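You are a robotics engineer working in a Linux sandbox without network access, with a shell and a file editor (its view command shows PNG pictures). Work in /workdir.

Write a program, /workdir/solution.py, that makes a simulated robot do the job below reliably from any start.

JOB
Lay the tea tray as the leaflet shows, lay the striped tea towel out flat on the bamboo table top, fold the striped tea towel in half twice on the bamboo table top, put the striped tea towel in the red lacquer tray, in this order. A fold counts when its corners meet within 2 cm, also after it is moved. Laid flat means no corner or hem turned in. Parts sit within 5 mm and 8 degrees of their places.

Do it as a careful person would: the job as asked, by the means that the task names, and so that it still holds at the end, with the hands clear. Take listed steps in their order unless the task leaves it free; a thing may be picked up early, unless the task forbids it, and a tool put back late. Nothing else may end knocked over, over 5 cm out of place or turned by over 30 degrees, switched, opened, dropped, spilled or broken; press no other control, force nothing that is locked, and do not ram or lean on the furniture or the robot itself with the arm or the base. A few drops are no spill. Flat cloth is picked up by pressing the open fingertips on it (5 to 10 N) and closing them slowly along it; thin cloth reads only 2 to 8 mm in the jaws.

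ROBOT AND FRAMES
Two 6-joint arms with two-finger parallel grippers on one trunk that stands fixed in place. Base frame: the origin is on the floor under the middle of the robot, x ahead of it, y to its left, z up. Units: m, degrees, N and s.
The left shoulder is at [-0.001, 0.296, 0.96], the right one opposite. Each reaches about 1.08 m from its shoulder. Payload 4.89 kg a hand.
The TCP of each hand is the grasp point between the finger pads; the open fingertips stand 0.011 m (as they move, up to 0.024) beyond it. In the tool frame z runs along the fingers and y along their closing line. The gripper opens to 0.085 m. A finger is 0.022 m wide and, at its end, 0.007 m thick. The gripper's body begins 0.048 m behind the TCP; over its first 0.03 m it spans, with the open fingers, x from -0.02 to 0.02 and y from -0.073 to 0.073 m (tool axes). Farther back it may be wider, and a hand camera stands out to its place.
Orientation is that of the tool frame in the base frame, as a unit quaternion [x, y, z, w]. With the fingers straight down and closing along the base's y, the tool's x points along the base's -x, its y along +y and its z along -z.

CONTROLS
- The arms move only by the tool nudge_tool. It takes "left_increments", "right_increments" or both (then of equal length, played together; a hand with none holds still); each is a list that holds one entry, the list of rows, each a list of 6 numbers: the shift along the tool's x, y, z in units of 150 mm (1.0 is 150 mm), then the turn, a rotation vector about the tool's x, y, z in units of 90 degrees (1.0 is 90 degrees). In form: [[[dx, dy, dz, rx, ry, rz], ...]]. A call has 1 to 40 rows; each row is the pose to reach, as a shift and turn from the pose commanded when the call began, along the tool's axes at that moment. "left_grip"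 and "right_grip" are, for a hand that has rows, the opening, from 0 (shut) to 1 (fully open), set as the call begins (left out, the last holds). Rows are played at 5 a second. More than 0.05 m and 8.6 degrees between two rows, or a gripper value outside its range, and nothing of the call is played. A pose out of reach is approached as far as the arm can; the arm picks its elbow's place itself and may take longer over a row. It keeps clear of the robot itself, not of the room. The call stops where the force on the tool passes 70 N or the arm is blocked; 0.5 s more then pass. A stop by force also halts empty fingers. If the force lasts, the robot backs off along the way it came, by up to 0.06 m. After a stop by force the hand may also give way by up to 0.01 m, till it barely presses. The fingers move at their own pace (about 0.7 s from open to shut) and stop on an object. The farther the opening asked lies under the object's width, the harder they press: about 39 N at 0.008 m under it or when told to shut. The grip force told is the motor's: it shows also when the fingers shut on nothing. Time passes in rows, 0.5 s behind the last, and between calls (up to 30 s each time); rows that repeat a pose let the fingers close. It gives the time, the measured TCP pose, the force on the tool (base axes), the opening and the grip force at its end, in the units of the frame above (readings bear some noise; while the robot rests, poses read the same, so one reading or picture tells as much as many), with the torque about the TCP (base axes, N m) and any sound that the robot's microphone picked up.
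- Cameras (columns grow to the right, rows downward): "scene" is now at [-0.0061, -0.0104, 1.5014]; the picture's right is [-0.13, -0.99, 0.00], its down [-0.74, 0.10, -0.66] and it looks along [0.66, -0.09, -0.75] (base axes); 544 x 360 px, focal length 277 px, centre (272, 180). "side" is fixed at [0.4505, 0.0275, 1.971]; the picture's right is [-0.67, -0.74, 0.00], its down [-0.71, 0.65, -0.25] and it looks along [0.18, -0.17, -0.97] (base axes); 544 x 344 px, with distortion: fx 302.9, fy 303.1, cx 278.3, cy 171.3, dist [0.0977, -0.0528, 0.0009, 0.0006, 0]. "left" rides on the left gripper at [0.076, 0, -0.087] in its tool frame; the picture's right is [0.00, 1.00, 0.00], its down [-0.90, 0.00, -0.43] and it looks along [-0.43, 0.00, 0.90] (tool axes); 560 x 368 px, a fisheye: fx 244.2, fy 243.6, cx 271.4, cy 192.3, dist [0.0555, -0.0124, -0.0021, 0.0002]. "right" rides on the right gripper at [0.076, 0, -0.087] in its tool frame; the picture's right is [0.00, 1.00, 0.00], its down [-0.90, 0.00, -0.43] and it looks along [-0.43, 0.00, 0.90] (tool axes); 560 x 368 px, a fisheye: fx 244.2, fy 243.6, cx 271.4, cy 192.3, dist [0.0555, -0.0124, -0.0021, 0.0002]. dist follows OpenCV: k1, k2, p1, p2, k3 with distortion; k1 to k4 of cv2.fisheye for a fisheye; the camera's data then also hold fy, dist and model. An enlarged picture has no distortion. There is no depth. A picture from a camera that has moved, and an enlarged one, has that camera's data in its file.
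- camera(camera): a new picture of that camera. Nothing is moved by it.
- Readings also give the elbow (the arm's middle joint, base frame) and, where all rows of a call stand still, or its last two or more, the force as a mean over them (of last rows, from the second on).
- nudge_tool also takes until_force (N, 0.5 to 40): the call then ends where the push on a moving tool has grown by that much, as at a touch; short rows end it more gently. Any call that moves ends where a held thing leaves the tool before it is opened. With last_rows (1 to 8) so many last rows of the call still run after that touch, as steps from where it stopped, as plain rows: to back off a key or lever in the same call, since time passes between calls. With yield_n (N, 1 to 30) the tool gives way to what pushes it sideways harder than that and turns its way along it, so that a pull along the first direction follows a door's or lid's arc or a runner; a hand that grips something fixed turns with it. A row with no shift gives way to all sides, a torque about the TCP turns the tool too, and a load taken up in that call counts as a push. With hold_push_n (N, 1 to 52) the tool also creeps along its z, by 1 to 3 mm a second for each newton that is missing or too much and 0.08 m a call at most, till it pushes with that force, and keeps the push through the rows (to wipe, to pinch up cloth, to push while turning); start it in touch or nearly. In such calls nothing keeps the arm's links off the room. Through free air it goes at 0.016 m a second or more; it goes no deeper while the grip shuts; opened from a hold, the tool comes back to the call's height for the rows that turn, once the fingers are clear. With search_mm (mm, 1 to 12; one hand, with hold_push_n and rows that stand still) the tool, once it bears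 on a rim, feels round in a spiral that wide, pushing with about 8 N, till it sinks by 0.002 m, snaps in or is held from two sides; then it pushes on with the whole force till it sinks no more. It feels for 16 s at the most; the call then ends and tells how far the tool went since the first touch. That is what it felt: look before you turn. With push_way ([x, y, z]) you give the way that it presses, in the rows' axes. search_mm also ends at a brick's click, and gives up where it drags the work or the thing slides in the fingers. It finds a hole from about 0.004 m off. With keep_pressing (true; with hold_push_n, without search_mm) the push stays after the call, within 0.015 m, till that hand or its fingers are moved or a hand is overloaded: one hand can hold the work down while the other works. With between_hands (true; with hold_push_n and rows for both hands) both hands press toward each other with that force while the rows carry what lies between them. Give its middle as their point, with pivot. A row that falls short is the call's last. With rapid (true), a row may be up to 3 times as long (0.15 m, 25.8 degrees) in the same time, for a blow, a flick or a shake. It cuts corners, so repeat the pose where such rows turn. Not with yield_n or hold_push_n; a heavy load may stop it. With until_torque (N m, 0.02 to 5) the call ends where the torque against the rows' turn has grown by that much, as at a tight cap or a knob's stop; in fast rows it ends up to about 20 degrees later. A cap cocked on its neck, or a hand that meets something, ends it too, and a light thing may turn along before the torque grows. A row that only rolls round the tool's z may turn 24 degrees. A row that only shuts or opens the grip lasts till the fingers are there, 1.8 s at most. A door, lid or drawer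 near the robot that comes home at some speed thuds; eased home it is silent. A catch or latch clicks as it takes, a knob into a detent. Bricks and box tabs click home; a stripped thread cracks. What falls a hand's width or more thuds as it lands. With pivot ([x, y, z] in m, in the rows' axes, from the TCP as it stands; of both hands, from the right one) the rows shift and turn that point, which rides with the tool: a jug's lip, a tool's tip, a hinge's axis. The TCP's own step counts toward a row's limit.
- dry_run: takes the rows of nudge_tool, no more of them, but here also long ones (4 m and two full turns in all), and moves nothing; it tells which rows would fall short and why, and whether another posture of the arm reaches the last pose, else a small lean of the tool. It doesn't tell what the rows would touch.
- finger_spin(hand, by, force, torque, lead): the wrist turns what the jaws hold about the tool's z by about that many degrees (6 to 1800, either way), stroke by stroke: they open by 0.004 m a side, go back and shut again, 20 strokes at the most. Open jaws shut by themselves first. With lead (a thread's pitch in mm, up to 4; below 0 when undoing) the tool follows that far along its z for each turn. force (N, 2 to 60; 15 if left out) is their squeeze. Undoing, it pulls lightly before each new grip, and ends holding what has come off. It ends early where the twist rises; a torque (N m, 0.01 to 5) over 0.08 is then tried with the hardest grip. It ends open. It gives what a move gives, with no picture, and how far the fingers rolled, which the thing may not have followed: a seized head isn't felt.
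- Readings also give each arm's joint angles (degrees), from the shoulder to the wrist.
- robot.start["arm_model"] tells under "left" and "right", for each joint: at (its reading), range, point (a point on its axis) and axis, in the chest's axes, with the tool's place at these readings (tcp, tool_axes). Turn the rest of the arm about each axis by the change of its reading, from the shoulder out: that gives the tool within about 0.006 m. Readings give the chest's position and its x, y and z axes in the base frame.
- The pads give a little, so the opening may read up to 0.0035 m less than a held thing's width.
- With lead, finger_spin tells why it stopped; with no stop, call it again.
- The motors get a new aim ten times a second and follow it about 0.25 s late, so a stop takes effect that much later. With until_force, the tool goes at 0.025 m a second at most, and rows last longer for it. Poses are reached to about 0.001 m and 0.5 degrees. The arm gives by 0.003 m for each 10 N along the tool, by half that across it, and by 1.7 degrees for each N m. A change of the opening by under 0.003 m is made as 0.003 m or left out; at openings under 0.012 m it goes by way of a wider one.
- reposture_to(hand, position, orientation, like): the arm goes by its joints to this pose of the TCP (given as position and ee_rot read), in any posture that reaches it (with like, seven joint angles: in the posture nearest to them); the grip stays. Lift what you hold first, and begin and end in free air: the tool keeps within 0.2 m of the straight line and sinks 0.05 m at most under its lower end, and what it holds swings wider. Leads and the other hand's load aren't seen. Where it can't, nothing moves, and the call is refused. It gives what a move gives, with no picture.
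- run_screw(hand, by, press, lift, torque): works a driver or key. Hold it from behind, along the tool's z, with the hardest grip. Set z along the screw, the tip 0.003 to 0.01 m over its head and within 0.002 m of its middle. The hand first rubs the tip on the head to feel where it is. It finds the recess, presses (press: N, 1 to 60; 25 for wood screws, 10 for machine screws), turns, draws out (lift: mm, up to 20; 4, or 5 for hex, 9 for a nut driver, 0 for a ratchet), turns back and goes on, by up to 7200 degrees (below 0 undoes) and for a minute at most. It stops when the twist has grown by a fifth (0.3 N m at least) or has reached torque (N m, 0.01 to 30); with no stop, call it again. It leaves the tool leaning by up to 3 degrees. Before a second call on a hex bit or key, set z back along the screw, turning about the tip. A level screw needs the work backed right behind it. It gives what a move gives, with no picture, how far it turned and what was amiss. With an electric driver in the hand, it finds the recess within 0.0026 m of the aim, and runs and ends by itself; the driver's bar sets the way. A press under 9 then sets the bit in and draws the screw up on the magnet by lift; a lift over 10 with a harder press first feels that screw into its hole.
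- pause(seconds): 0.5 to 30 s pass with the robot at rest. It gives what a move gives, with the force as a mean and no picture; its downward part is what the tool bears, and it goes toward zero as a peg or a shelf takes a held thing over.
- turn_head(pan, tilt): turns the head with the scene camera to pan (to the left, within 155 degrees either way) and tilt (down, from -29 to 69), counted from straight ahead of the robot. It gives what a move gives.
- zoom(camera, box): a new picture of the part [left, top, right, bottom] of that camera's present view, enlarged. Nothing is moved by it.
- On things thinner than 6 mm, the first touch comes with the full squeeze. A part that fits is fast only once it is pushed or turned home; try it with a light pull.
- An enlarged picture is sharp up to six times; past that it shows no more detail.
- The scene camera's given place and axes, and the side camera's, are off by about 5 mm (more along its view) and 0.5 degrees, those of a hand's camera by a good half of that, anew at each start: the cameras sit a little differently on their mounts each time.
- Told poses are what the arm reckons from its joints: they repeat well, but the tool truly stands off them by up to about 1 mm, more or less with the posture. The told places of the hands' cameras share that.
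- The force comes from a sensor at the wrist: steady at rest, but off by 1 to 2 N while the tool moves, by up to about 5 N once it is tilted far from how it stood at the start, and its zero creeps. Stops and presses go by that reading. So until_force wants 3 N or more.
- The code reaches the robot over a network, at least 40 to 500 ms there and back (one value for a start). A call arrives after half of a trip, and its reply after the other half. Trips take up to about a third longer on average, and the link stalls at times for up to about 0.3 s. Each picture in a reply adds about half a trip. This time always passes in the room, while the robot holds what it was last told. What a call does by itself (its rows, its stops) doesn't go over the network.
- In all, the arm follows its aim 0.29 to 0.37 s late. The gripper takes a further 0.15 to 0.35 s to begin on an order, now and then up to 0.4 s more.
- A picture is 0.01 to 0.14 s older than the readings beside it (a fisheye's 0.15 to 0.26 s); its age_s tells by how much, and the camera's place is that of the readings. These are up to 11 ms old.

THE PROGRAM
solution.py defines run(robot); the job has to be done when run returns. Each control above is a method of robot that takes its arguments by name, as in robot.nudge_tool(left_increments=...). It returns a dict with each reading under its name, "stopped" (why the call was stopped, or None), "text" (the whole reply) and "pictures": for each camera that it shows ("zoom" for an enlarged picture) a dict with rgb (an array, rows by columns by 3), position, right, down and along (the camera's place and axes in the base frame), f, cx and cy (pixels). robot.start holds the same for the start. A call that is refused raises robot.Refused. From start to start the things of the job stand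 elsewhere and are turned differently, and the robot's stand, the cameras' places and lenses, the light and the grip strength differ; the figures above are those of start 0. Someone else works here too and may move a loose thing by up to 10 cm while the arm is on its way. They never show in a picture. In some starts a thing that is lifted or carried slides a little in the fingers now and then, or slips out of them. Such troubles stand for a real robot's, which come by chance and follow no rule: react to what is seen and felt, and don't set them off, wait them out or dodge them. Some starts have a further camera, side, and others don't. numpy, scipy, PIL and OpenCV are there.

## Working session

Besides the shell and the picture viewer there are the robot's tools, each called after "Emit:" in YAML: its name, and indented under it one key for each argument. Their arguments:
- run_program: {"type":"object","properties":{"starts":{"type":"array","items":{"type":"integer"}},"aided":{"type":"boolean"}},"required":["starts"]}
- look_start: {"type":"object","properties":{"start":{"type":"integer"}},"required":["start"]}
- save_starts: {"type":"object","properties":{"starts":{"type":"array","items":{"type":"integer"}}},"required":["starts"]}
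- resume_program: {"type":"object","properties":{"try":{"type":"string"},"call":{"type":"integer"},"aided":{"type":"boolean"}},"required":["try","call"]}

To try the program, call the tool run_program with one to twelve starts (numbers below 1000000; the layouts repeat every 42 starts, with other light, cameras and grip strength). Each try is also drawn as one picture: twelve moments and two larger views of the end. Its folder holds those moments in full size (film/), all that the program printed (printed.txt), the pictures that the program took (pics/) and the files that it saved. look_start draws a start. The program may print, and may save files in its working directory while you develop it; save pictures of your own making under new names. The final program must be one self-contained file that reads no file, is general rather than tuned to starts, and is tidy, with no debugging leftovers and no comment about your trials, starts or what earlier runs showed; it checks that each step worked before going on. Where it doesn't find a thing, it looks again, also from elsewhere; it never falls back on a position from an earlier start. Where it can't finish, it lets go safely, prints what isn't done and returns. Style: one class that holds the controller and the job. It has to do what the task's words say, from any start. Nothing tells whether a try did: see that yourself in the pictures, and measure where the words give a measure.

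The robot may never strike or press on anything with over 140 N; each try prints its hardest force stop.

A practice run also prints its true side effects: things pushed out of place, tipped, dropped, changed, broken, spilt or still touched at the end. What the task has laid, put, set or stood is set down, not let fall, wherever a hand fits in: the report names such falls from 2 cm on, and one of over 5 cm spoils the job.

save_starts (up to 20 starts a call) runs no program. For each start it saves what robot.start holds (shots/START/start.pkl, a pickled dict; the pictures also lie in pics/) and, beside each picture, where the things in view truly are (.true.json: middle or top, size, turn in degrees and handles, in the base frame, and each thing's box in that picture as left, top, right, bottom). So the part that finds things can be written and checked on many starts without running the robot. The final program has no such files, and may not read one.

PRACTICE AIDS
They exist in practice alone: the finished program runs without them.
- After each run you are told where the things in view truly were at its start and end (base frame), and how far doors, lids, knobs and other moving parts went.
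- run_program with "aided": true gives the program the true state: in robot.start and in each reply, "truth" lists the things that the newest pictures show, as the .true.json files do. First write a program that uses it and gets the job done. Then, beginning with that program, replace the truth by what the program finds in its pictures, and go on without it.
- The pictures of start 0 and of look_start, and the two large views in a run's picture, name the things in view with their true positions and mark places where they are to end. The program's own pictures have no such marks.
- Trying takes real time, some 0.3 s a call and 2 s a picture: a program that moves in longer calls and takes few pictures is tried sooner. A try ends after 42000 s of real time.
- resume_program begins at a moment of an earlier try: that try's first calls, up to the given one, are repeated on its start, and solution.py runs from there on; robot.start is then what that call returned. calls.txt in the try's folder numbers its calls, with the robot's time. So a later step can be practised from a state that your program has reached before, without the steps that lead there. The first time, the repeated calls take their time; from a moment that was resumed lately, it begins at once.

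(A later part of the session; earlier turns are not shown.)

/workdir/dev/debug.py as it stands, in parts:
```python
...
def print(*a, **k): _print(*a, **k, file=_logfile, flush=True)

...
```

```bash
cd /workdir; ls shots/0 shots/0/* | head -30; python3 - <<'E'
import json,glob
f=sorted(glob.glob('shots/0/**/*.true.json',recursive=True))
print(f)
d=json.load(open(f[0]))
print(json.dumps(d)[:4000])
E
cat src/25_teavision.py
```

```text
shots/0/start.pkl

shots/0:
pics
start.pkl

shots/0/pics:
000_left.json
000_left.png
000_left.true.json
000_right.json
000_right.png
000_right.true.json
000_scene.json
000_scene.png
000_scene.true.json
000_side.json
000_side.png
000_side.true.json
['shots/0/pics/000_left.true.json', 'shots/0/pics/000_right.true.json', 'shots/0/pics/000_scene.true.json', 'shots/0/pics/000_side.true.json']
{"time_s": 0.0, "things": [{"name": "clay teapot", "centre": [0.616, -0.486, 0.767], "size": [0.12, 0.066, 0.055], "yaw": -85.0, "tilt": 0, "foot_top_z": [0.74, 0.795], "box": [11, 161, 44, 196]}, {"name": "teapot lid", "centre": [0.533, -0.4, 0.754], "size": [0.049, 0.049, 0.028], "yaw": -167.0, "tilt": 0, "foot_top_z": [0.74, 0.768], "box": [37, 120, 58, 149]}, {"name": "small tea cup", "centre": [0.576, -0.161, 0.756], "size": [0.05, 0.049, 0.033], "yaw": -163.0, "tilt": 0, "foot_top_z": [0.74, 0.773], "box": [131, 135, 164, 169]}, {"name": "small tea cup", "centre": [0.538, -0.291, 0.756], "size": [0.05, 0.049, 0.033], "yaw": 76.0, "tilt": 0, "foot_top_z": [0.74, 0.773], "box": [66, 117, 97, 151]}, {"name": "small tea cup", "centre": [0.773, -0.27, 0.756], "size": [0.05, 0.049, 0.033], "yaw": 49.0, "tilt": 0, "foot_top_z": [0.74, 0.773], "box": [109, 235, 134, 263]}, {"name": "striped tea towel", "centre": [0.71, -0.042, 0.76], "corners": [[0.622, -0.089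, 0.766], [0.681, -0.174, 0.741], [0.8, 0.019, 0.741], [0.704, 0.074, 0.747]], "top_z": 0.798, "own_corners": [[0.745, 0.074, 0.741], [0.672, -0.015, 0.742], [0.694, -0.168, 0.741], [0.753, 0.017, 0.758]], "lies_open": 0.23, "box": [159, 176, 299, 263]}, {"name": "bamboo table top", "top": [0.834, -0.12, 0.74], "size": [0.93, 0.69], "yaw": -90.0}, {"name": "towel tray", "top": [0.635, 0.181, 0.744], "size": [0.207, 0.237], "yaw": -89.0}, {"name": "red lacquer tray", "centre": [0.635, 0.181, 0.749], "size": [0.215, 0.245, 0.018], "yaw": -89.0, "tilt": 0, "foot_top_z": [0.74, 0.758], "box": [298, 101, 436, 248]}]}


def find_table(pic):
    """The x of the table's front edge and the y of its right edge, which stands at the wall."""
    points = grid((0.65, -0.25), (0.45, 0.65), 0.002, TABLE)
    tone, seen = sample(pic, points)
    made = materials(tone)
    top = largest(grown(grown(grown(made["wood"] & seen, 1), -10), 9))
    edges = []
    for axis in (0, 1):
        border = top & (np.cumsum(top, axis) == 1) & np.roll(seen & ~made["wood"] & ~grown(made["red"], 2), 6, axis)
        votes = ndimage.gaussian_filter1d(border.sum(1 - axis).astype(float), 1.5)
        edges.append(points[0, 0, axis] + (votes.argmax() - 0.5) * 0.002 if votes.max() > 12 else None)
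    return edges


def on_tray(tray, local, height):
    """Base-frame places of points given in the axes of the tea tray (x, y, heading)."""
    flat = tray[:2] + np.atleast_2d(local) @ rot(Z, tray[2])[:2, :2].T
    return np.c_[flat, np.full(len(flat), TABLE + height)]


def place_of(tray, slot):
    _, recess, height = PLACES[slot]
    return on_tray(tray, RECESSES[recess], height)[0]


def raised(pic, foot, height):
    """Where a part stands that is seen at a foot on the table, if in truth it stands that much higher."""
    eye = pic["position"]
    return vec(foot[:2] + (eye - foot)[:2] * height / (eye[2] - TABLE - 0.03), TABLE + height)


def find_tea_tray(pic, parts=(), was=None):
    """The tea tray's rough place (x, y, heading), by the pattern of its recesses and of the parts in them."""
    points = grid((0.7, -0.25), (0.35, 0.55), 0.002, TABLE + TRAY_TOP)
    tone, seen = sample(pic, points)
    dark = seen & (tone[..., 0] < 0.72 * cv2.morphologyEx(tone[..., 0], cv2.MORPH_CLOSE, disc(17)))
    large, small = (np.reshape(round_spots(dark, points, RECESS_RADII[cups], 0.6) + [
        raised(pic, foot, RECESS_FLOOR) for kind, foot in parts if (kind == "cup") == cups], (-1, 3))[:, :2]
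        for cups in (0, 1))
    best = (0.03, None)
    for angle in range(-180, 180) if was is None else was[2] + np.arange(-50, 51):
        middles = [s - p for s, p in zip((large, small, small, small), RECESSES @ rot(Z, angle)[:2, :2].T)]
        for middle in np.vstack(middles[:2]):
            hits = np.array([m[norm(m - middle).argmin()] for m in middles if len(m)])
            hits = hits[norm(hits - middle) < 0.011]
            if len(hits) == 4 or len(hits) == 3 and was is not None and norm(middle - was[:2]) < 0.12:
                cost = norm(hits - hits.mean(0)).sum() + 0.02 * (4 - len(hits))
                best = min(best, (cost, vec(hits.mean(0), angle)), key=lambda b: b[0])
    return best[1]


def fit_tray(tray, marks):
    """The tray's place that best fits some measured middles, given by the numbers of their recesses."""
    def misses(v):
        return np.ravel([(on_tray(v, RECESSES[i], 0)[0] - mark)[:2] for i, mark in marks.items()])

    return optimize.least_squares(misses, tray, x_scale=(0.001, 0.001, 1)).x


def tray_shift(tray, other):
    return norm(on_tray(tray, RECESSES, 0) - on_tray(other, RECESSES, 0)).max()


def find_recesses(pic, tray, reach=0.012):
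    """The middles of those recesses that lie open in a picture, by their numbers."""
    rings = [fit_ring(pic, p, r, lambda tone: np.log(tone[..., 0] + 0.3), reach)
             for p, r in zip(on_tray(tray, RECESSES, TRAY_TOP), RECESS_RADII)]
    return {i: ring[0] for i, ring in enumerate(rings) if ring and abs(ring[1] - RECESS_RADII[i]) < 0.0015}


def fit_mount(pics, tray):
    """How a hand's camera sits on its mount, and the tray's place, from several views of the recesses."""
    views = [(pic, i, project(pic, p)) for pic in pics for i, p in find_recesses(pic, tray).items()]
    if len(views) < 3 * len(pics):
        return None

    def misses(v):
        places = on_tray(tray + v[6:], RECESSES, TRAY_TOP)
        angles = [(project(remounted(pic, v[:6]), places[i]) - pixel) / pic["f"] for pic, i, pixel in views]
        return vec(np.ravel(angles) / 0.001, v[:3] / 0.004, v[3:6] / 0.005)

    fit = optimize.least_squares(misses, np.zeros(9), loss="soft_l1", x_scale=vec(np.full(8, 0.003), 1))
    return (fit.x[:6], tray + fit.x[6:]) if np.abs(fit.fun).max() < 8 else None


def find_parts(pic, area):
    """Rough places of the tea things within an area (front, back, right, left): (kind, foot)."""
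    def view(height):
        points = grid((np.mean(area[:2]), np.mean(area[2:])), np.diff(area)[::2] / 2 + 0.05, 0.002, TABLE + height)
        tone, seen = sample(pic, points)
        x, y = points[..., 0], points[..., 1]
        inside = (x > area[0] + 0.005) & (x < area[1]) & (y > area[2] + 0.012) & (y < area[3])
        return points, {k: m & seen for k, m in materials(tone).items()}, inside & grown(seen, -8)

    points, made, inside = view(0.033)
    cups = round_spots(made["pale"] & ~grown(made["teal"], 1), points, 0.025, 0.55, inside)
    lacquer = grown(grown(made["red"], -20), 32)
    pots = round_spots(made["clay"] & ~lacquer, points, 0.034, 0.62, inside)
    points, made, inside = view(0.011)
    lids = round_spots(made["clay"] & ~lacquer, points, 0.0245, 0.55, inside)
    depth = [np.percentile(sample(pic, grid(p, 0.016, 0.002, TABLE + 0.055))[0][..., 0], 30) for p in pots]
    pots = [pots[i] for i in np.argsort(depth)[:1]]
    lids = [p for p in lids if all(norm(p[:2] - q[:2]) > 0.045 for q in pots)]
    return [(kind, vec(p[:2], TABLE)) for kind, spots in (("teapot", pots), ("lid", lids), ("cup", cups)) for p in spots]


def find_knob(pic, foot, reach):
    """The exact place of the lid's foot, by the round edges of its knob, or None."""
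    step, top = 0.0004, foot + 0.0265 * Z
    points = grid(top, 0.026, step, top[2])
    tone, seen = sample(pic, points)
    gx, gy = np.gradient(cv2.GaussianBlur(np.log(tone.sum(-1)), (0, 0), 1.0))
    edges = ((gx + 1j * gy) * grown(seen, -2)) ** 2
    edges /= np.abs(edges) + np.percentile(np.abs(edges), 85) + 1e-12
    x, y = np.mgrid[-25:26, -25:26] * step
    band = np.abs(np.hypot(x, y) - 0.0062) < 0.0017
    kernel = band * np.exp(2j * np.arctan2(y, x)) / band.sum()
    votes = cv2.filter2D(edges.real, -1, kernel.real) + cv2.filter2D(edges.imag, -1, kernel.imag)
    votes *= norm(points - top) < reach
    return vec(points.reshape(-1, 3)[votes.argmax(), :2], foot[2]) if votes.max() > 0.28 else None


def measure_part(pic, kind, foot, reach):
    """The exact place of the foot of a part that stands within reach of the given one, or None."""
    if kind == "lid" and foot[2] > TABLE + LID_SEAT:
        return find_knob(pic, foot, reach)
    radius, height = PARTS[kind]["ring"]
    shade = {"teapot": lambda tone: np.log(tone[..., 0] + 0.1), "lid": lambda tone: -clay_share(tone),
             "cup": lambda tone: -np.log(tone[..., 2] + 0.1) - hues(tone)[0]}[kind]
    ring = fit_ring(pic, foot + height * Z, radius, shade, reach)
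    return ring[0] - height * Z if ring and abs(ring[1] - radius) < 0.0025 else None


def teapot_limbs(foot, spout):
    """Spout and handle as balls (middle, radius), for a spout that points to that heading."""
    balls = np.vstack([np.linspace(a, b, 6) for limb in (SPOUT, HANDLE) for a, b in zip(limb, limb[1:])])
    return [(foot + vec(towards(spout) * out, up), radius) for out, up, radius in balls]


def find_spout(pics, foot):
    """The heading of the teapot's spout, and by how much (mm2) it fits better than the opposite one."""
    step, headings = 0.0007, np.arange(-180, 180, 1.5)
    points = grid(foot, 0.095, step, foot[2] + 0.03)
    body = [(foot + h * Z, np.interp(h, (0.006, 0.017, 0.038, 0.052), (0.023, 0.034, 0.034, 0.024)))
            for h in np.arange(0, 0.056, 0.003)]

    def outline(eye, balls):
        mask = np.zeros(points.shape[:2], np.uint8)
        for middle, radius in balls:
            scale = (eye[2] - points[0, 0, 2]) / (eye[2] - middle[2])
            i, j, _ = (eye + (middle - eye) * scale - points[0, 0]) / step * 16
            cv2.circle(mask, (int(j), int(i)), int(radius * scale / step * 16), 1, -1, shift=4)
        return mask > 0

    scores = np.zeros(len(headings))
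    for pic in pics:
        tone, seen = sample(pic, points)
        gain = (2 * clay_share(tone) - 0.8) * (seen & ~outline(pic["position"], body))
        scores += [gain[outline(pic["position"], teapot_limbs(foot, a))].sum() for a in headings]
    scores = ndimage.gaussian_filter1d(scores, 1, mode="wrap") * (1000 * step) ** 2
    best = headings[scores.argmax()]
    return best, scores.max() - scores[np.abs(wrap(headings - best)) > 90].max()


def find_leaflet(pic, behind):
    """The x at which the leaflet begins, seen in a picture that shows the table beyond x = behind."""
    points = grid((behind + 0.1, pic["position"][1]), (0.1, 0.4), 0.002, TABLE)
    tone, seen = sample(pic, points)
    made = materials(tone)
    paper = grown(grown(made["pale"] & seen & ~grown(made["teal"], 8), -2), 2)
    paper &= np.maximum.accumulate(made["wood"] & seen, axis=0)
    return points[paper.sum(1) > 8, 0, 0].min(initial=behind + 0.08)


def map_points():
    return grid((0.7, -0.15), (0.5, 0.7), MAP_STEP, TABLE)


def map_height(heights, points):
    """What a height map holds at some points."""
    cells = np.round((points[..., :2] - (0.2, -0.85)) / MAP_STEP).astype(int)
    return heights[tuple(np.moveaxis(np.clip(cells, 0, np.array(heights.shape) - 1), -1, 0))]


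def widened(heights, by):
    return cv2.dilate(heights, disc(by / MAP_STEP))


def hold_pose(kind, foot, yaw, tilt, higher=0.0):
    """The pose of a hand that holds a part, tilted about the line between its pads.
    Fingertips that can't come down far beyond the grip reach that much farther ahead."""
    width, height = PARTS[kind]["grip"]
    p = pose(foot + height * Z, yaw, towards(yaw) * tilt)
    across, upright = np.abs(towards(90 - tilt))
    beyond = (height - PARTS[kind]["low"] - higher - 0.011 * across) / upright
    return p + pose(axes(p)[:, 2] * (beyond - fingertip(width)) + vec(unit(p[4:]), 0) * max(0.0085 - beyond, 0))
```

```bash
cd /workdir; python3 - <<'E'
import json,glob
for s in (0,1):
  for f in sorted(glob.glob(f'shots/{s}/pics/*.true.json')):
    d=json.load(open(f))
    for t in d['things']:
        if 'tea tray' in t['name'] or 'recess' in t['name'] or 'place' in json.dumps(t): print(s,f[-20:],t)
E
ls runs/079_start531 | head -20; sed -n 1,60p runs/079_start531/log.txt | cut -c1-260; cat dev/hooks.py | head -80
```

```text
1 s/000_left.true.json {'name': 'tea tray', 'centre': [0.734, -0.435, 0.751], 'size': [0.225, 0.14, 0.023], 'yaw': -90.0, 'tilt': 0, 'foot_top_z': [0.74, 0.763], 'box': [35, 188, 125, 250]}
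1 /000_right.true.json {'name': 'tea tray', 'centre': [0.734, -0.435, 0.751], 'size': [0.225, 0.14, 0.023], 'yaw': -90.0, 'tilt': 0, 'foot_top_z': [0.74, 0.763], 'box': [204, 184, 329, 249]}
1 /000_scene.true.json {'name': 'tea tray', 'centre': [0.734, -0.435, 0.751], 'size': [0.225, 0.14, 0.023], 'yaw': -90.0, 'tilt': 0, 'foot_top_z': [0.74, 0.763], 'box': [295, 122, 354, 154]}
1 s/000_side.true.json {'name': 'tea tray', 'centre': [0.734, -0.435, 0.751], 'size': [0.225, 0.14, 0.023], 'yaw': -90.0, 'tilt': 0, 'foot_top_z': [0.74, 0.763], 'box': [303, 85, 383, 149]}
calls.txt
film
film.png
log.txt
look003.pkl
look005.pkl
look007.pkl
look009.pkl
look011.pkl
look013.pkl
look015.pkl
look017.pkl
look026.pkl
look028.pkl
look030.pkl
look032.pkl
look041.pkl
look043.pkl
look045.pkl
look047.pkl
[15|24s|28] locate [0, 'pic', 0] -> [[0.5877, -0.5891, 0.74], 60.0, 'arr(401, 561)']
[20|35s|38] take_part ['teapot', [0.5877, -0.5891, 0.74], [0.5884, -0.5879, 0.7736, 60.0, -10.0, -17.3205]] -> True
[23|45s|51] lower_part [[0.735, -0.5926, 0.7916, 90.0107, 0.0037, -20.0]] -> 0.7914
[23|45s|51] set_part_down ['teapot', [0.735, -0.5926, 0.7916, 90.0107, 0.0037, -20.0]] -> True
[30|56s|62] locate [1, 'pic', 0] -> [[0.4669, -0.6639, 0.74], None, 'arr(401, 561)']
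[35|69s|73] take_part ['lid', [0.4669, -0.6639, 0.74], [0.4669, -0.6538, 0.7804, 90.0, -0.0, -45.0]] -> True
[38|81s|84] lower_part [[0.736, -0.585, 0.8464, 90.0, -0.0, -45.0]] -> 0.8473
[38|81s|84] set_part_down ['lid', [0.736, -0.585, 0.8464, 90.0, -0.0, -45.0]] -> True
[45|92s|95] locate [2, 'pic', 0] -> [[0.5915, -0.4275, 0.74], None, 'arr(401, 561)']
[50|103s|103] take_part ['cup', [0.5915, -0.4275, 0.74], [0.5918, -0.4274, 0.7757, 30.0, -4.3301, -2.5]] -> True
[53|113s|112] lower_part [[0.7612, -0.4878, 0.7937, 30.0, -4.3301, -2.5]] -> 0.7938
[53|113s|112] set_part_down ['cup', [0.7612, -0.4878, 0.7937, 30.0, -4.3301, -2.5]] -> True
[60|122s|120] locate [3, 'pic', 0] -> [[0.4803, -0.5511, 0.74], None, 'arr(401, 561)']
[65|131s|128] take_part ['cup', [0.4803, -0.5511, 0.74], [0.48, -0.551, 0.7757, -15.0, 4.8296, -1.2941]] -> True
[68|143s|138] lower_part [[0.7011, -0.5194, 0.7937, -15.0, 4.8296, -1.2941]] -> 0.794
[68|143s|138] set_part_down ['cup', [0.7011, -0.5194, 0.7937, -15.0, 4.8296, -1.2941]] -> True
[75|152s|147] locate [4, 'pic', 0] -> [[0.5435, -0.2604, 0.74], None, 'arr(401, 561)']
[80|164s|157] take_part ['cup', [0.5435, -0.2604, 0.74], [0.5434, -0.2601, 0.7757, 105.0, 1.2941, -4.8296]] -> True
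[83|176s|168] lower_part [[0.7013, -0.4566, 0.7937, 105.0, 1.2941, -4.8296]] -> 0.7939
[83|176s|168] set_part_down ['cup', [0.7013, -0.4566, 0.7937, 105.0, 1.2941, -4.8296]] -> True
[92|191s|183] inspect_tray [[0.7346, -0.5385, 89.0107]] -> None
[92|191s|183] lay_tea_tray [] -> None
[95|196s|187] find_red_tray [] -> [[0.668, 0.0995], -8.6156]
[97|199s|190] TOWEL check0 [[242, 627, 1], [204, 514, 1], [244, 392, 1], [302, 586, 21]] 0.25 0.807 [0.0853, 0.0853]
[97|199s|190] SHEET False ([75.0, 185.0, 188.0, 244.0], 0.0278, [25.0, 8.0, 12.0, 15.0]) area 0.252
[97|199s|190] CHECKPOINT 97 
[102|214s|262] pinch {'left': [0.6633, -0.0936, 0.7665, -115.8966, -4.3675, -8.9958], 'right': [0.6767, -0.2888, 0.7665, 73.9136, 2.7709, 9.6084]}  [0.0024, 0.0024]
[102|214s|262] take_ends ['view'] -> True
[104|217s|283] TOWEL carry [[256, 647, 334], [227, 497, 77], [284, 393, 319], [325, 558, 99]] 0.15 1.081 [0.0024, 0.0024]
[106|225s|343] TOWEL carry [[258, 757, 332], [257, 488, 117], [285, 287, 316], [272, 536, 158]] 0.13 1.081 [0.0024, 0.0024]
[106|225s|343] hang_taut [[0.7052, -0.1651, 1.0578], 0.4135, {'left': -90, 'right': 90}] -> 0.3816
[108|229s|384] TOWEL carry [[59, 671, 30], [256, 407, 1], [78, 200, 20], [228, 457, 1]] 0.44 0.78 [0.0024, 0.0024]
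[110|234s|406] lay_doubled [] -> None
[113|242s|412] TOWEL check0 [[49, 676, 7], [257, 407, 1], [52, 211, 7], [230, 461, 1]] 0.53 0.755 [0.0505, 0.0853]
[113|242s|412] SHEET False ([288.0, 73.0, 278.0, 483.0], 0.0098, [24.0, 1.0, 2.0, 6.0]) area 0.519
[113|242s|412] CHECKPOINT 113 
[113|242s|412] put_leaflet_back ['view'] -> None
[118|259s|494] pinch {'left': [0.6643, -0.2934, 0.7665, -47.4447, 6.763, -7.3663], 'right': [0.4921, -0.4499, 0.7665, 81.732, 1.438, 9.8961]}  [0.0019, 0.0016]
[118|259s|494] take_short_edge ['view'] -> {'left': 0.0, 'right': 129.1767}
[120|262s|516] TOWEL carry [[144, 598, 66], [93, 576, 352], [116, 340, 374], [85, 375, 29]] 0.16 1.119 [0.0016, 0.0016]
[122|265s|530] TOWEL carry [[137, 620, 65], [92, 584, 351], [116, 329, 373], [81, 374, 30]] 0.11 1.119 [0.0016, 0.0016]
[122|265s|530] hang_taut [[0.537, -0.2251, 1.11], 0.268, {'left': 0.0, 'right': 129.1767}] -> 0.2285
[124|271s|566] TOWEL carry [[12, 634, 1], [324, 587, 1], [359, 328, 18], [6, 340, 2]] 0.93 0.764 [0.0016, 0.0016]
[126|276s|574] draw_over_edge [{'left': 0.0, 'right': 129.1767}] -> None
[129|284s|580] TOWEL check0 [[12, 634, 1], [324, 587, 1], [361, 330, 3], [6, 340, 2]] 0.96 0.764 [0.0505, 0.0853]
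[129|284s|580] SHEET False ([357.0, 284.0, 345.0, 295.0], 0.0056, [5.0, 3.0, 20.0, 4.0]) area 0.961
[129|284s|580] CHECKPOINT 129 
[134|302s|640] pinch {'left': [0.4777, -0.0758, 0.7649, -94.4962, -0.0, -0.0], 'right': [0.4734, -0.3339, 0.7649, 91.3224, -0.0, 0.0]}  [0.0024, 0.0027]
[134|302s|640] take_edge [{'left': [[0.4492, -0.0555], [-0.0784, -0.9969], [0.9969, -0.0784]], 'right': [[0.4439, -0.3526], [-0.0231, 0.9997], [0.9997, 0.0231]]}] -> {'left': -90.0, 'right': 90.0}
[136|305s|657] TOWEL carry [[246, 605, 346], [222, 587, 65], [264, 317, 47], [243, 325, 346]] 0.1 1.116 [0.0024, 0.0027]
[138|308s|668] TOWEL carry [[247, 614, 345], [240, 591, 62], [266, 316, 48], [242, 316, 347]] 0.06 1.116 [0.0024, 0.0027]
[138|308s|668] hang_taut [[0.687, -0.2251, 1.1], 0.268, {'left': -90.0, 'right': 90.0}] -> 0.2611
[140|311s|680] TOWEL carry [[384, 611, 342], [378, 600, 64], [386, 323, 42], [372, 318, 342]] 0.08 1.115 [0.0024, 0.0027]
[142|316s|700] TOWEL carry [[-10, 610, 3], [299, 598, 1], [305, 312, 4], [-16, 317, 5]] 0.88 0.773 [0.0024, 0.0027]
[150|335s|745] lay_flat [{'left': -90.0, 'right': 90.0}] -> None
[153|341s|751] TOWEL check0 [[28, 613, 1], [375, 598, 1], [383, 312, 2], [26, 316, 2]] 1.0 0.753 [0.0, 0.0853]
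[153|341s|751] SHEET True ([354.0, 290.0, 354.0, 297.0], 0.0029, [2.0, 1.0, 4.0, 4.0]) area 0.994
[153|341s|751] CHECKPOINT 153 
[155|345s|754] HEIGHT seen 2.1 true 2.0 corner [0.8188999891281128, -0.37940001487731934] off [0.0011, 0.0024]
[163|366s|822] stroke_out [[[0.46459999680519104, -0.375], [0.8188999891281128, -0.37940001487731934], [0.8184999823570251, -0.08910000324249268], [0.4645000100135803, -0.07769999653100967]], np.int64(2), 0.0306] -> None
V={}; LIMIT=4800
trace('lower_part','take_part','set_part_down','locate','inspect_tray','hang_taut','take_ends','lay_doubled','take_short_edge','take_edge','draw_over_edge','lay_flat','stroke_out','take_outermost','put_leaflet_back','put_towel_down','put_in_tray','settle_in_tray','find_red_tray','lay_tea_tray')
_brief=brief
def brief(v): return 'view' if isinstance(v,dict) and 'towel' in v else _brief(v)
def carry(s,*a,**k):
    try: TeaJob.carry(s,*a,**k)
    finally: s.snap('carry')
def pinch(s,p,*a,**k):
    n=s.n
    try: TeaJob.pinch(s,p,*a,**k)
    finally: s.log('pinch',brief(p),'retry' if s.n-n>5+5*k.get('layered',0) else '',[s.opening(h) for h in p])
    if 'layered' in k or 'force' in k: peek(s,'pinched',list(p),.06)
def slip_off(s,hands,by):
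    peek(s,'laid',hands,.09); TeaJob.slip_off(s,hands,by)
def survey(s,*a):
    old,s.tag=s.tag,'survey'; v=TeaJob.survey(s,*a); s.tag=old; return v
Dev.carry=carry; Dev.pinch=pinch; Dev.survey=survey; Dev.slip_off=slip_off; _lies=lies_as
def lies_as(view,size,*tol,**k):
    r=fit_sheet(view); ok=_lies(view,size,*tol,**k); S.cloth('check%d'%round(np.log2(TOWEL.prod()/size.prod())))
    S.log('SHEET',ok is not None,r and (np.round(1000*norm(r[0]-np.roll(r[0],-1,0))).tolist(),brief(r[1]),np.round(1000*norm(outline(view)[0]-r[0][:,None]).min(1)).tolist()),'area %.3f'%(view['towel'].sum()*VIEW_STEP**2/size.prod())); checkpoint(S)
    if time.time()-S.t0>LIMIT and size.prod()>.1: raise KeyError('time')
    return ok
def peek(s,tag,hands=('right',),r=.07):
    old,s.tag=s.tag,tag
    for h in hands: s.look(h,s.tip(h),r)
    s.tag=old; s.cloth(tag); s.log('   tips',[np.round(1000*(s.tip(h)-(s.front,s.wall,TABLE))).tolist() for h in HANDS],[s.now[h+'_force'] for h in HANDS])
def meet(s,tag):
    c=np.array(s.truth['striped tea towel'][0]['own_corners']); d=norm(c[:,None]-c)[np.triu_indices(4,1)]
    s.log('MEET',tag,np.round(1000*d).astype(int).tolist())
def scoop(s,c,w,**k):
    try: return TeaJob.scoop(s,c,w,**k)
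    finally: peek(s,'faces',list(c),.06)
Dev.scoop=scoop
```

Emit:
look_start:
  start: 41

```text
time_s: 0.0
left_position: [0.6179, 0.0658, 1.0084]
left_ee_rot: [0.0, 1.0, 0.0, 0.0]
left_force: [0.0, 0.0, 0.0]
left_wrist_torque: [0.0, 0.0, 0.0]
left_gripper_width: 0.0851
left_gripper_force: 0.1
left_joint angles: [20.7, 23.3, 0.0, 81.5, 104.8, 90.0, 20.7]
left_elbow: [0.2152, 0.354, 1.3501]
right_position: [0.4447, -0.3409, 1.0298]
right_ee_rot: [0.0, 1.0, 0.0, 0.002]
right_force: [0.0, 0.0, 0.0]
right_wrist_torque: [0.0, 0.0, 0.0]
right_gripper_width: 0.0851
right_gripper_force: 0.1
right_joint angles: [-8.3, -15.1, 0.0, 119.7, 104.8, 90.0, -8.4]
right_elbow: [-0.0491, -0.3969, 1.37]
chest position: [-0.0002, -0.0, 0.9601]
chest axes: [[1.0, 0.0, 0.0], [0.0, 1.0, 0.0], [0.0, 0.0, 1.0]]
head pan, tilt: [-7.4, 50.2]
pictures: runs/081_start41/pics/000_scene.png, runs/081_start41/pics/000_right.png, runs/081_start41/pics/000_left.png, runs/081_start41/pics/000_side.png
```

View /workdir/runs/081_start41/pics/000_right.png

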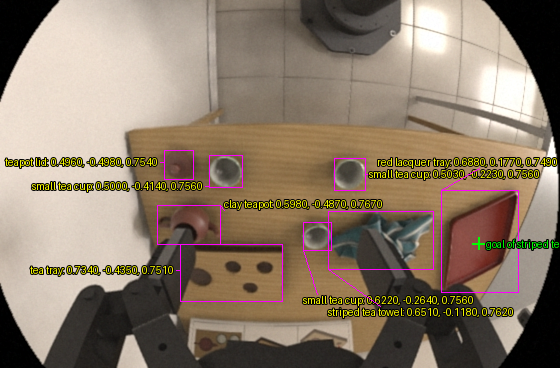

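View /workdir/runs/081_start41/pics/000_scene.png

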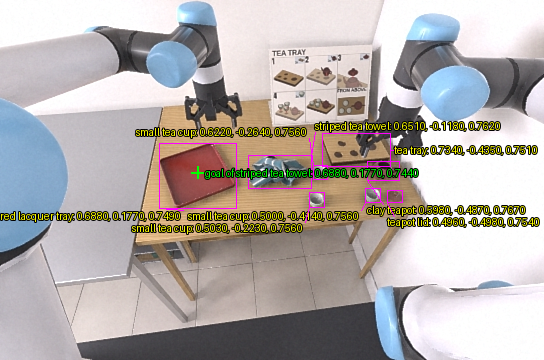

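```bash
cd /workdir; ls runs/081_start41 runs/081_start41/pics; ls runs/080_start41/film; cat dev/debug.py | head -90
```

```text
runs/081_start41:
pics

runs/081_start41/pics:
000_left.json
000_left.png
000_right.json
000_right.png
000_scene.json
000_scene.png
000_side.json
000_side.png
00_0s.png
01_28s.png
02_55s.png
03_93s.png
04_119s.png
05_155s.png
06_203s.png
07_254s.png
08_318s.png
09_443s.png
10_553s.png
11_668s.png


import time, pickle, traceback
np.set_printoptions(precision=4, suppress=True, linewidth=200)
class Dev(TeaJob):
    def __init__(s, robot):
        s.t0 = time.time(); s.n = 0; s.truth = {}; s.tag = ''
        s.note(robot.start)
        super().__init__(robot)
    def note(s, r):
        names = {t['name'] for t in r.get('truth', [])}
        for n in names: s.truth[n] = [t for t in r['truth'] if t['name'] == n]
    def call(s, name, **kw):
        r = super().call(name, **kw); s.n += 1; s.note(r)
        if r.get('stopped') and 'as much as was asked' not in r['stopped']: s.log('STOP', r['stopped'])
        for k in r:
            if 'sound' in k or 'heard' in k or 'short' in k: s.log(k, r[k])
        return r
    def log(s, *a): print(f"[{s.n}|{s.now['time_s']:.0f}s|{time.time()-s.t0:.0f}]", *a)
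    def look(s, hand, *a, **k): return s.keep(super().look(hand, *a, **k), hand)
    def look_ahead(self, at, radius):
        """An enlarged picture of a spot from the head's camera."""
        wide = self.first["pictures"]["scene"]
        size = np.array(wide["rgb"].shape[1::-1])
        half = wide["f"] * radius / norm(at - wide["position"])
        middle = np.clip(project(wide, at), half, size - half)
        pic = self.call("zoom", camera="scene", box=[int(v) for v in vec(middle - half, middle + half)])["pictures"]["zoom"]
        ahead = [b for h in HANDS for b in self.arm_blocks(h) if ((b - pic["position"]) @ pic["along"]).min() > 0.02]
        pic["mask"] = unhidden(pic, ahead)
        pic["tone"] = (pic["rgb"].astype(np.float32) + 1) / wood_colour(pic["rgb"], pic["mask"])
        return self.keep(pic,'scene')

    def gap(s):
        B=[np.vstack([arm_balls(s.arm[h],s.joints(h)),np.c_[s.frame(h)[0]+hand_hull(s.opening(h))@s.frame(h)[1].T,np.zeros(len(hand_hull(0)))]]) for h in HANDS]
        return (norm(B[0][:,None,:3]-B[1][None,:,:3])-B[0][:,3:]-B[1][:,3]).min()
    def play(s, rows, grip=None, **o):
        r=super().play(rows,grip,**o)
        for h,p in rows.items():
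            e=norm(s.at(h)[:3]-p[-1][:3])
            if e>.008 and not o: s.log('SHORT',h,brief(p[-1]),brief(s.at(h)),[(k,v) for k,v in s.now.items() if 'reach' in k],s.joints(h).round())
        if s.gap()<.015: s.log('GAP',s.gap())
        return r
    def cloth(s,tag):
        t=s.truth.get('striped tea towel')
        if t: s.log('TOWEL',tag,np.round((np.array(t[0]['own_corners'])-(s.front,s.wall,TABLE))*1000).astype(int).tolist(),t[0]['lies_open'],t[0]['top_z'],[s.opening(h) for h in HANDS])
    def snap(s,tag,z=.82):
        old,s.tag=s.tag,'snap'; s.look_ahead(vec(s.front+.17,s.wall+.5,z),.36); s.tag=old; s.cloth(tag)
    def keep(s, pic, hand):
        d = {k: v for k, v in pic.items() if k not in ('tone','rgb','mask')}
        d.update(png=cv2.imencode('.png',np.dstack([pic['rgb'],pic['mask']]))[1], truth=dict(s.truth), hand=hand, tag=s.tag, now={k:v for k,v in s.now.items() if k not in('pictures','truth')})
        pickle.dump(d, open(f'look{s.n:03d}.pkl', 'wb'))
        return pic

def brief(v):
    if isinstance(v, dict): return 'pic' if 'rgb' in v else {k: brief(x) for k, x in v.items()}
    if isinstance(v, np.ndarray): return v.round(4).tolist() if v.size <= 12 else f'arr{v.shape}'
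    if isinstance(v, (list, tuple)): return [brief(x) for x in v[:8]]
    if isinstance(v, (float, np.floating)): return round(float(v), 4)
    if isinstance(v, np.bool_): return bool(v)
    return v
def trace(*names):
    for name in names:
        def wrapit(name=name):
            f = getattr(TeaJob, name)
            def g(s, *a, **k):
                old, s.tag = s.tag, name
                r = f(s, *a, **k); s.tag = old
                s.log(name, brief(a), '->', brief(r)); return r
            setattr(Dev, name, g)
        wrapit()
def tracef(*names):
    for name in names:
        def wrapit(name=name):
            f = globals()[name]
            def g(*a, **k):
                r = f(*a, **k); print('   ', name, brief(a), '->', brief(r)); return r
            globals()[name] = g
        wrapit()
_logfile = open('log.txt', 'w')
_print = print
def print(*a, **k): _print(*a, **k, file=_logfile, flush=True)

import base64, zlib, types
def checkpoint(s, name=''):
    d = {k: v for k, v in s.__dict__.items() if k not in ('robot', 'first', 'now', 't0')}
    pickle.dump(d, open(f'state{s.n:03d}.pkl', 'wb')); s.log('CHECKPOINT', s.n, name)
def resumed(robot):
    blob = BLOBS[min(BLOBS, key=lambda t: abs(t - robot.start['time_s']))] if 'BLOBS' in globals() else BLOB
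    first, state = pickle.loads(zlib.decompress(base64.b64decode(blob)))
    s = Dev(types.SimpleNamespace(start=first)); s.robot = robot; s.__dict__.update(state)
```

```bash
cd /workdir; cat > dev/t70.py <<'E'
import glob,pickle,re,ast,numpy as np,sys
np.set_printoptions(precision=1,suppress=True,linewidth=200)
rows=[]
for d in sorted(glob.glob('runs/0[567][0-9]_start*')):
    try: log=open(d+'/log.txt').read()
    except: continue
    m=re.findall(r"\[(\d+)\|[^\]]*\] inspect_tray \[\[([^\]]*)\]\]",log)
    e=re.findall(r"\[(\d+)\|[^\]]*\] lay_tea_tray",log)
    if not m or not e: continue
    n=int(e[0]); tray=np.array(ast.literal_eval('['+m[-1][1]+']'))
    fs=[f for f in sorted(glob.glob(d+'/look*.pkl')) if int(f[-7:-4])<=n]
    T=pickle.load(open(fs[-1],'rb'))['truth']
    if 'tea tray' not in T: continue
    t=T['tea tray'][0]; c=np.array(t['centre'][:2])
    pot=np.array(T['clay teapot'][0]['centre'][:2]); lid=np.array(T['teapot lid'][0]['centre'][:2])
    loc=re.findall(r"take_part \['teapot', \[([^\]]*)\]",log)
    T0=pickle.load(open(fs[2],'rb'))['truth']
    p0=T0['clay teapot'][0]
    f0=np.array(ast.literal_eval('['+loc[0]+']'))[:2]
    a=np.radians(p0['yaw']+180); dd=np.array(p0['centre'][:2])-f0
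    along=dd@[np.cos(a),np.sin(a)]
    cups=np.array([x['centre'][:2] for x in T['small tea cup']])-c
    cups=cups[np.lexsort((cups[:,1].round(2),-cups[:,0].round(2)))]
    print(d[5:].ljust(14),'tray meas-true',1000*(tray[:2]-c),'%.1f'%tray[2],t['yaw'],'pot',1000*(pot-c),'lid',1000*(lid-c),'true-foot',1000*dd,'along spout %.1f'%(1000*along), 'cups',(1000*cups).ravel())
    rows.append(np.r_[1000*(tray[:2]-c),1000*(pot-c),1000*(lid-c),1000*dd,1000*along])
R=np.array(rows); print(len(R)); print('mean',R.mean(0)); print('sd',R.std(0)); print('min',R.min(0)); print('max',R.max(0))
E
python3 dev/t70.py | tail -70
```

```text
066_start267   tray meas-true [-5.6 -4.8] 87.0 -90.0 pot [ -1. -60.] lid [ -1. -59.] true-foot [0.2 0.4] along spout 0.4 cups [ 25.  47. -34.  16. -33.  77.]
066_start269   tray meas-true [-4.9 -1.7] 87.8 -90.0 pot [  0. -60.] lid [ -1. -59.] true-foot [-1.  -2.2] along spout -2.4 cups [ 25.  49. -35.  19. -33.  81.]
066_start270   tray meas-true [-3.6 -1.8] 89.9 -90.0 pot [ -1. -61.] lid [ -2. -60.] true-foot [-0.2 -1.8] along spout -1.8 cups [ 24.  47. -34.  79. -35.  17.]
066_start272   tray meas-true [-6.3 -5.7] 86.7 -90.0 pot [ -1. -61.] lid [  0. -60.] true-foot [0.9 1.8] along spout 1.3 cups [ 26.  47. -34.  16. -34.  79.]
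066_start273   tray meas-true [-5.3 -1.6] 88.2 -90.0 pot [ -1. -60.] lid [ -2. -59.] true-foot [ 0.4 -0.4] along spout -0.4 cups [ 26.  48. -34.  15. -35.  78.]
066_start274   tray meas-true [-3.6 -3.8] 87.8 -90.0 pot [  1. -60.] lid [  1. -61.] true-foot [-1.6  0.3] along spout 0.4 cups [ 26.  47. -32.  79. -35.  16.]
067_start294   tray meas-true [-2.8 -4.2] 89.0 -90.0 pot [  0. -60.] lid [  1. -59.] true-foot [-0.6  0.2] along spout 0.3 cups [ 25.  46. -34.  14. -35.  78.]
067_start295   tray meas-true [-6.8 -3.4] 83.7 -90.0 pot [ -2. -60.] lid [ -1. -61.] true-foot [0.8 0.2] along spout 0.2 cups [ 26.  47. -33.  16. -33.  78.]
067_start296   tray meas-true [-5.  -5.4] 86.7 -90.0 pot [  0. -59.] lid [  1. -59.] true-foot [-0.4  0.6] along spout 0.6 cups [ 26.  46. -33.  16. -33.  80.]
067_start299   tray meas-true [-2.6 -2.4] 86.8 -90.0 pot [  1. -59.] lid [  1. -58.] true-foot [-1.4 -0.2] along spout 0.9 cups [ 26.  47. -33.  17. -32.  80.]
067_start300   tray meas-true [-6.7 -0.8] 90.2 -90.0 pot [ -3. -59.] lid [ -3. -57.] true-foot [1.  0.3] along spout -0.7 cups [ 24.  49. -35.  17. -35.  80.]
067_start304   tray meas-true [-2.1 -1.8] 90.8 -90.0 pot [ -1. -59.] lid [ -1. -59.] true-foot [0.  0.2] along spout 0.2 cups [ 25.  48. -33.  16. -33.  77.]
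067_start318   tray meas-true [-4.6 -1.8] 90.0 -90.0 pot [ -2. -61.] lid [ -1. -62.] true-foot [ 1.  -0.5] along spout -0.4 cups [ 25.  50. -34.  17. -35.  80.]
067_start319   tray meas-true [-3.7 -1.9] 87.0 -90.0 pot [  1. -60.] lid [  0. -59.] true-foot [-1.  -1.4] along spout -1.4 cups [ 26.  48. -33.  17. -34.  80.]
067_start320   tray meas-true [-1.1  0.5] 90.0 -90.0 pot [  1. -61.] lid [  0. -62.] true-foot [-1.4 -2.6] along spout -2.1 cups [ 25.  49. -33.  17. -34.  81.]
067_start323   tray meas-true [-5.  -1.4] 87.3 -90.0 pot [  0. -60.] lid [ -2. -59.] true-foot [ 0.5 -1.5] along spout -1.5 cups [ 25.  49. -33.  18. -34.  79.]
067_start324   tray meas-true [-3.9 -5.7] 88.5 -90.0 pot [  0. -61.] lid [  0. -62.] true-foot [0.  0.9] along spout 0.9 cups [ 27.  46. -33.  77. -35.  14.]
067_start325   tray meas-true [-4.   0.1] 84.9 -90.0 pot [ -1. -59.] lid [  0. -58.] true-foot [ 0.  -1.5] along spout -1.5 cups [ 26.  49. -33.  16. -33.  78.]
068_start337   tray meas-true [-3.9 -4. ] 87.7 -90.0 pot [  0. -60.] lid [ -1. -60.] true-foot [0.3 0.9] along spout 0.9 cups [ 25.  46. -34.  16. -34.  78.]
068_start339   tray meas-true [-0.3 -1.3] 89.8 -90.0 pot [  1. -59.] lid [  0. -59.] true-foot [-1.8 -1.1] along spout -1.1 cups [ 26.  48. -34.  18. -32.  79.]
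068_start341   tray meas-true [-3.9 -0.9] 87.0 -90.0 pot [  0. -59.] lid [ -1. -59.] true-foot [-0.6 -0.4] along spout 0.6 cups [ 25.  48. -34.  18. -33.  80.]
068_start342   tray meas-true [-5.1 -2.8] 88.2 -90.0 pot [  0. -61.] lid [ -1. -62.] true-foot [-0.5  1.6] along spout -1.2 cups [ 25.  48. -35.  16. -35.  80.]
068_start343   tray meas-true [-3.3 -4.1] 86.8 -90.0 pot [  0. -61.] lid [  1. -61.] true-foot [-1.2 -0.6] along spout -0.7 cups [ 26.  46. -34.  16. -33.  78.]
068_start344   tray meas-true [-3.   0.1] 88.7 -90.0 pot [  0. -60.] lid [ -1. -61.] true-foot [-0.7 -2. ] along spout -2.1 cups [ 25.  48. -33.  18. -34.  81.]
068_start345   tray meas-true [-5.9 -3.8] 88.1 -90.0 pot [  0. -61.] lid [ -1. -60.] true-foot [ 0.5 -0.2] along spout -0.3 cups [ 24.  48. -35.  16. -35.  81.]
068_start348   tray meas-true [-4.6 -2.5] 87.0 -90.0 pot [ -1. -59.] lid [ -3. -58.] true-foot [-0.2 -1.1] along spout -1.1 cups [ 25.  48. -34.  17. -33.  79.]
068_start349   tray meas-true [ 6. -8.] 87.3 -90.0 pot [  0. -61.] lid [ -1. -61.] true-foot [-1.3 -1.3] along spout -1.4 cups [ 25.  47. -34.  18. -32.  79.]
068_start351   tray meas-true [-5.5 -4.9] 86.8 -90.0 pot [  1. -61.] lid [  0. -61.] true-foot [-1.  -0.4] along spout -0.4 cups [ 24.  47. -32.  77. -35.  17.]
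068_start358   tray meas-true [-0.6  0.6] 90.2 -90.0 pot [  1. -59.] lid [  1. -59.] true-foot [-0.9 -0.9] along spout -0.9 cups [ 26.  48. -34.  15. -34.  80.]
068_start361   tray meas-true [-6.9 -3.8] 84.8 -90.0 pot [ -1. -59.] lid [ -2. -58.] true-foot [ 0.8 -1.5] along spout -1.5 cups [ 26.  48. -33.  18. -31.  78.]
069_start378   tray meas-true [-8.8 -2.8] 87.1 -90.0 pot [ -1. -59.] lid [ -3. -60.] true-foot [ 1.3 -0.5] along spout -0.6 cups [ 25.  47. -34.  16. -35.  79.]
069_start380   tray meas-true [-7.4 -3. ] 86.7 -90.0 pot [ -1. -60.] lid [ -3. -61.] true-foot [ 1.4 -3. ] along spout -3.1 cups [ 25.  48. -34.  80. -35.  17.]
069_start381   tray meas-true [-0.6 -4.4] 89.3 -90.0 pot [  0. -60.] lid [  1. -60.] true-foot [-1.6 -0.4] along spout -0.4 cups [ 26.  47. -31.  79. -35.  18.]
069_start383   tray meas-true [-3.3 -3.4] 87.1 -90.0 pot [  2. -60.] lid [  2. -59.] true-foot [-1.2  0.6] along spout 0.1 cups [ 25.  47. -34.  16. -32.  78.]
069_start384   tray meas-true [-1.9 -4.4] 86.9 -90.0 pot [  2. -61.] lid [  2. -61.] true-foot [-1.4  1.7] along spout -0.8 cups [ 26.  47. -34.  17. -32.  78.]
069_start386   tray meas-true [-1.1 -1.6] 89.1 -90.0 pot [  1. -60.] lid [  2. -60.] true-foot [-1.4 -0.8] along spout -1.1 cups [ 26.  47. -34.  17. -32.  78.]
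069_start388   tray meas-true [-4.8 -1.8] 84.9 -90.0 pot [  1. -59.] lid [  2. -59.] true-foot [-0.8 -0.7] along spout -0.8 cups [ 25.  47. -33.  17. -31.  78.]
069_start391   tray meas-true [-3.9 -4. ] 85.4 -90.0 pot [  0. -60.] lid [  0. -60.] true-foot [-0.3 -0.3] along spout -0.3 cups [ 27.  47. -32.  14. -34.  76.]
069_start397   tray meas-true [-4.9 -3.5] 85.8 -90.0 pot [  0. -61.] lid [ -1. -60.] true-foot [ 0.1 -1.5] along spout -1.5 cups [ 25.  48. -33.  80. -35.  18.]
069_start400   tray meas-true [-3.2 -1.4] 88.0 -90.0 pot [  1. -60.] lid [  3. -60.] true-foot [-1.6 -0.7] along spout -0.6 cups [ 24.  49. -33.  16. -34.  80.]
069_start405   tray meas-true [-0.1 -2. ] 89.2 -90.0 pot [  2. -61.] lid [  2. -62.] true-foot [-0.9 -0.5] along spout -0.9 cups [ 26.  46. -34.  16. -33.  79.]
069_start407   tray meas-true [-3.9 -2.6] 89.1 -90.0 pot [ -1. -59.] lid [ -2. -58.] true-foot [ 0.5 -0.2] along spout -0.2 cups [ 25.  48. -34.  15. -33.  77.]
074_start463   tray meas-true [-3.8 -0.7] 86.3 -90.0 pot [  0. -59.] lid [  0. -58.] true-foot [0.1 0.2] along spout 0.2 cups [ 26.  48. -34.  16. -35.  79.]
074_start464   tray meas-true [-0.3 -0.7] 90.1 -90.0 pot [  1. -59.] lid [  2. -60.] true-foot [-1.5 -0.1] along spout -0.0 cups [ 26.  48. -34.  16. -33.  78.]
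074_start469   tray meas-true [-2.3 -1.8] 87.9 -90.0 pot [  0. -60.] lid [  0. -59.] true-foot [0.8 0.1] along spout 0.1 cups [ 26.  47. -34.  16. -35.  78.]
074_start472   tray meas-true [-2.4 -0.6] 86.2 -90.0 pot [  1. -58.] lid [  1. -58.] true-foot [-1.8 -0.5] along spout -0.7 cups [ 26.  49. -33.  17. -32.  78.]
074_start473   tray meas-true [-3.3 -4.7] 88.6 -90.0 pot [  0. -60.] lid [  0. -60.] true-foot [0.2 0.1] along spout 0.1 cups [ 26.  47. -33.  16. -33.  78.]
074_start478   tray meas-true [-6.8 -4.3] 86.6 -90.0 pot [ -1. -59.] lid [ -1. -59.] true-foot [0.6 0.6] along spout 0.6 cups [ 26.  48. -34.  17. -34.  80.]
074_start479   tray meas-true [-5.6 -3.1] 88.7 -90.0 pot [ -1. -60.] lid [ -1. -58.] true-foot [-0.1 -0.2] along spout -0.2 cups [ 25.  47. -34.  16. -34.  80.]
074_start480   tray meas-true [-4.8 -3.9] 87.7 -90.0 pot [  1. -59.] lid [  0. -60.] true-foot [-0.9 -0.2] along spout -0.3 cups [ 25.  47. -34.  18. -32.  78.]
074_start483   tray meas-true [-1.6 -1.3] 89.9 -90.0 pot [  0. -60.] lid [ -1. -58.] true-foot [ 0.5 -0.2] along spout -0.2 cups [ 26.  48. -33.  16. -33.  78.]
074_start487   tray meas-true [-5.5 -2.4] 87.0 -90.0 pot [ -1. -59.] lid [ -1. -59.] true-foot [0.1 0.1] along spout 0.1 cups [ 25.  48. -33.  16. -34.  80.]
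074_start492   tray meas-true [0.1 1. ] 90.3 -90.0 pot [  2. -59.] lid [  2. -59.] true-foot [ 0.  -2.1] along spout -2.1 cups [ 26.  48. -33.  17. -34.  80.]
079_start505   tray meas-true [-7.5 -5.2] 85.8 -90.0 pot [ -2. -60.] lid [ -1. -60.] true-foot [ 0.2 -0.2] along spout -0.2 cups [ 25.  46. -33.  77. -35.  17.]
079_start506   tray meas-true [-3.9 -3.1] 88.2 -90.0 pot [ -1. -61.] lid [ -3. -60.] true-foot [-0.4 -0.9] along spout -0.9 cups [ 26.  49. -33.  17. -35.  80.]
079_start511   tray meas-true [-2.8 -2.2] 88.9 -90.0 pot [  0. -59.] lid [  1. -59.] true-foot [-0.5  0.7] along spout 0.7 cups [ 26.  48. -34.  16. -33.  78.]
079_start513   tray meas-true [-6.4 -3.5] 86.8 -90.0 pot [ -1. -60.] lid [ -2. -60.] true-foot [ 0.7 -0.9] along spout -1.0 cups [ 26.  49. -34.  17. -34.  79.]
079_start515   tray meas-true [-2.5 -5.6] 88.8 -90.0 pot [ -1. -61.] lid [  1. -61.] true-foot [-1.2  1. ] along spout 1.0 cups [ 25.  46. -34.  16. -33.  78.]
079_start516   tray meas-true [-2.2 -2.9] 89.9 -90.0 pot [  0. -60.] lid [  1. -60.] true-foot [-1.5  1.4] along spout 1.5 cups [ 25.  48. -34.  16. -33.  79.]
079_start520   tray meas-true [-0.3 -2.9] 88.9 -90.0 pot [  1. -59.] lid [  1. -59.] true-foot [-1.2 -0.3] along spout -0.3 cups [ 26.  47. -33.  15. -33.  77.]
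079_start521   tray meas-true [-3.3  0.1] 85.0 -90.0 pot [  2. -59.] lid [  1. -60.] true-foot [-1.6 -1.5] along spout -1.8 cups [ 26.  48. -34.  17. -32.  78.]
079_start525   tray meas-true [-3.1  0.4] 86.1 -90.0 pot [  1. -60.] lid [  1. -59.] true-foot [-1.6 -0.8] along spout -0.7 cups [ 25.  48. -34.  17. -32.  79.]
079_start529   tray meas-true [-4.6 -3.8] 88.3 -90.0 pot [  1. -60.] lid [  1. -60.] true-foot [-0.4 -0.5] along spout -0.5 cups [ 26.  48. -34.  16. -34.  80.]
079_start531   tray meas-true [ 0.6 -3.5] 89.0 -90.0 pot [  1. -60.] lid [  2. -60.] true-foot [-0.7  0.1] along spout -0.3 cups [ 26.  46. -34.  16. -32.  80.]
079_start534   tray meas-true [-4.2 -4.1] 87.9 -90.0 pot [  0. -60.] lid [  1. -60.] true-foot [-0.9  0.1] along spout 0.1 cups [ 26.  47. -34.  14. -34.  80.]
116
mean [ -3.4  -2.6   0.  -59.8  -0.1 -59.6  -0.5  -0.4  -0.4]
sd [2.2 1.8 1.1 0.9 1.6 1.2 0.9 1.  1. ]
min [ -8.8  -8.   -3.  -61.   -3.  -62.   -2.4  -3.2  -3.1]
max [  6.    2.4   2.  -57.    4.  -56.    1.4   1.8   3.1]
```

```bash
cd /workdir; cat > dev/t71.py <<'E'
import glob,pickle,re,ast,numpy as np,sys
np.set_printoptions(precision=1,suppress=True,linewidth=200)
REC=np.array([(-0.0565, 0.0), (0.0495, -0.026), (0.018, 0.0335), (0.0805, 0.0335)])
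rows=[]
for d in sorted(glob.glob('runs/0[567][0-9]_start*')):
    st=sorted(glob.glob(d+'/state*.pkl'))
    if not st: continue
    try: S=pickle.load(open(st[0],'rb'))
    except Exception as e: continue
    T=S['truth']
    if 'tea tray' not in T or 'tray' not in S: continue
    tr=S['tray']; a=np.radians(tr[2]); R=np.array([[np.cos(a),-np.sin(a)],[np.sin(a),np.cos(a)]])
    rec=tr[:2]+REC@R.T
    c=np.array(T['tea tray'][0]['centre'][:2])
    pot=np.array(T['clay teapot'][0]['centre'][:2]); lid=np.array(T['teapot lid'][0]['centre'][:2])
    rows.append(np.r_[1000*(rec-c).ravel(),1000*(pot-c),1000*(lid-c),tr[2]])
R=np.array(rows); print(len(R)); print('recesses (4 xy), pot, lid, heading'); print('mean',R.mean(0)); print('sd',R.std(0)); print('min',R.min(0)); print('max',R.max(0))
E
python3 dev/t71.py
```

```text
119
recesses (4 xy), pot, lid, heading
mean [  0.2 -58.2  26.3  47.8 -33.2  16.3 -33.2  78.8   0.  -59.7  -0.1 -59.6  89.9]
sd [1.1 1.  0.9 1.  0.9 1.1 0.9 1.1 1.1 0.9 1.6 1.2 0.3]
min [ -2.2 -62.1  23.6  43.7 -35.8  12.7 -35.9  75.2  -3.  -61.   -3.  -62.   89.2]
max [  5.3 -54.6  28.1  51.3 -30.4  19.9 -31.2  82.4   2.  -57.    4.  -56.   91.7]
```

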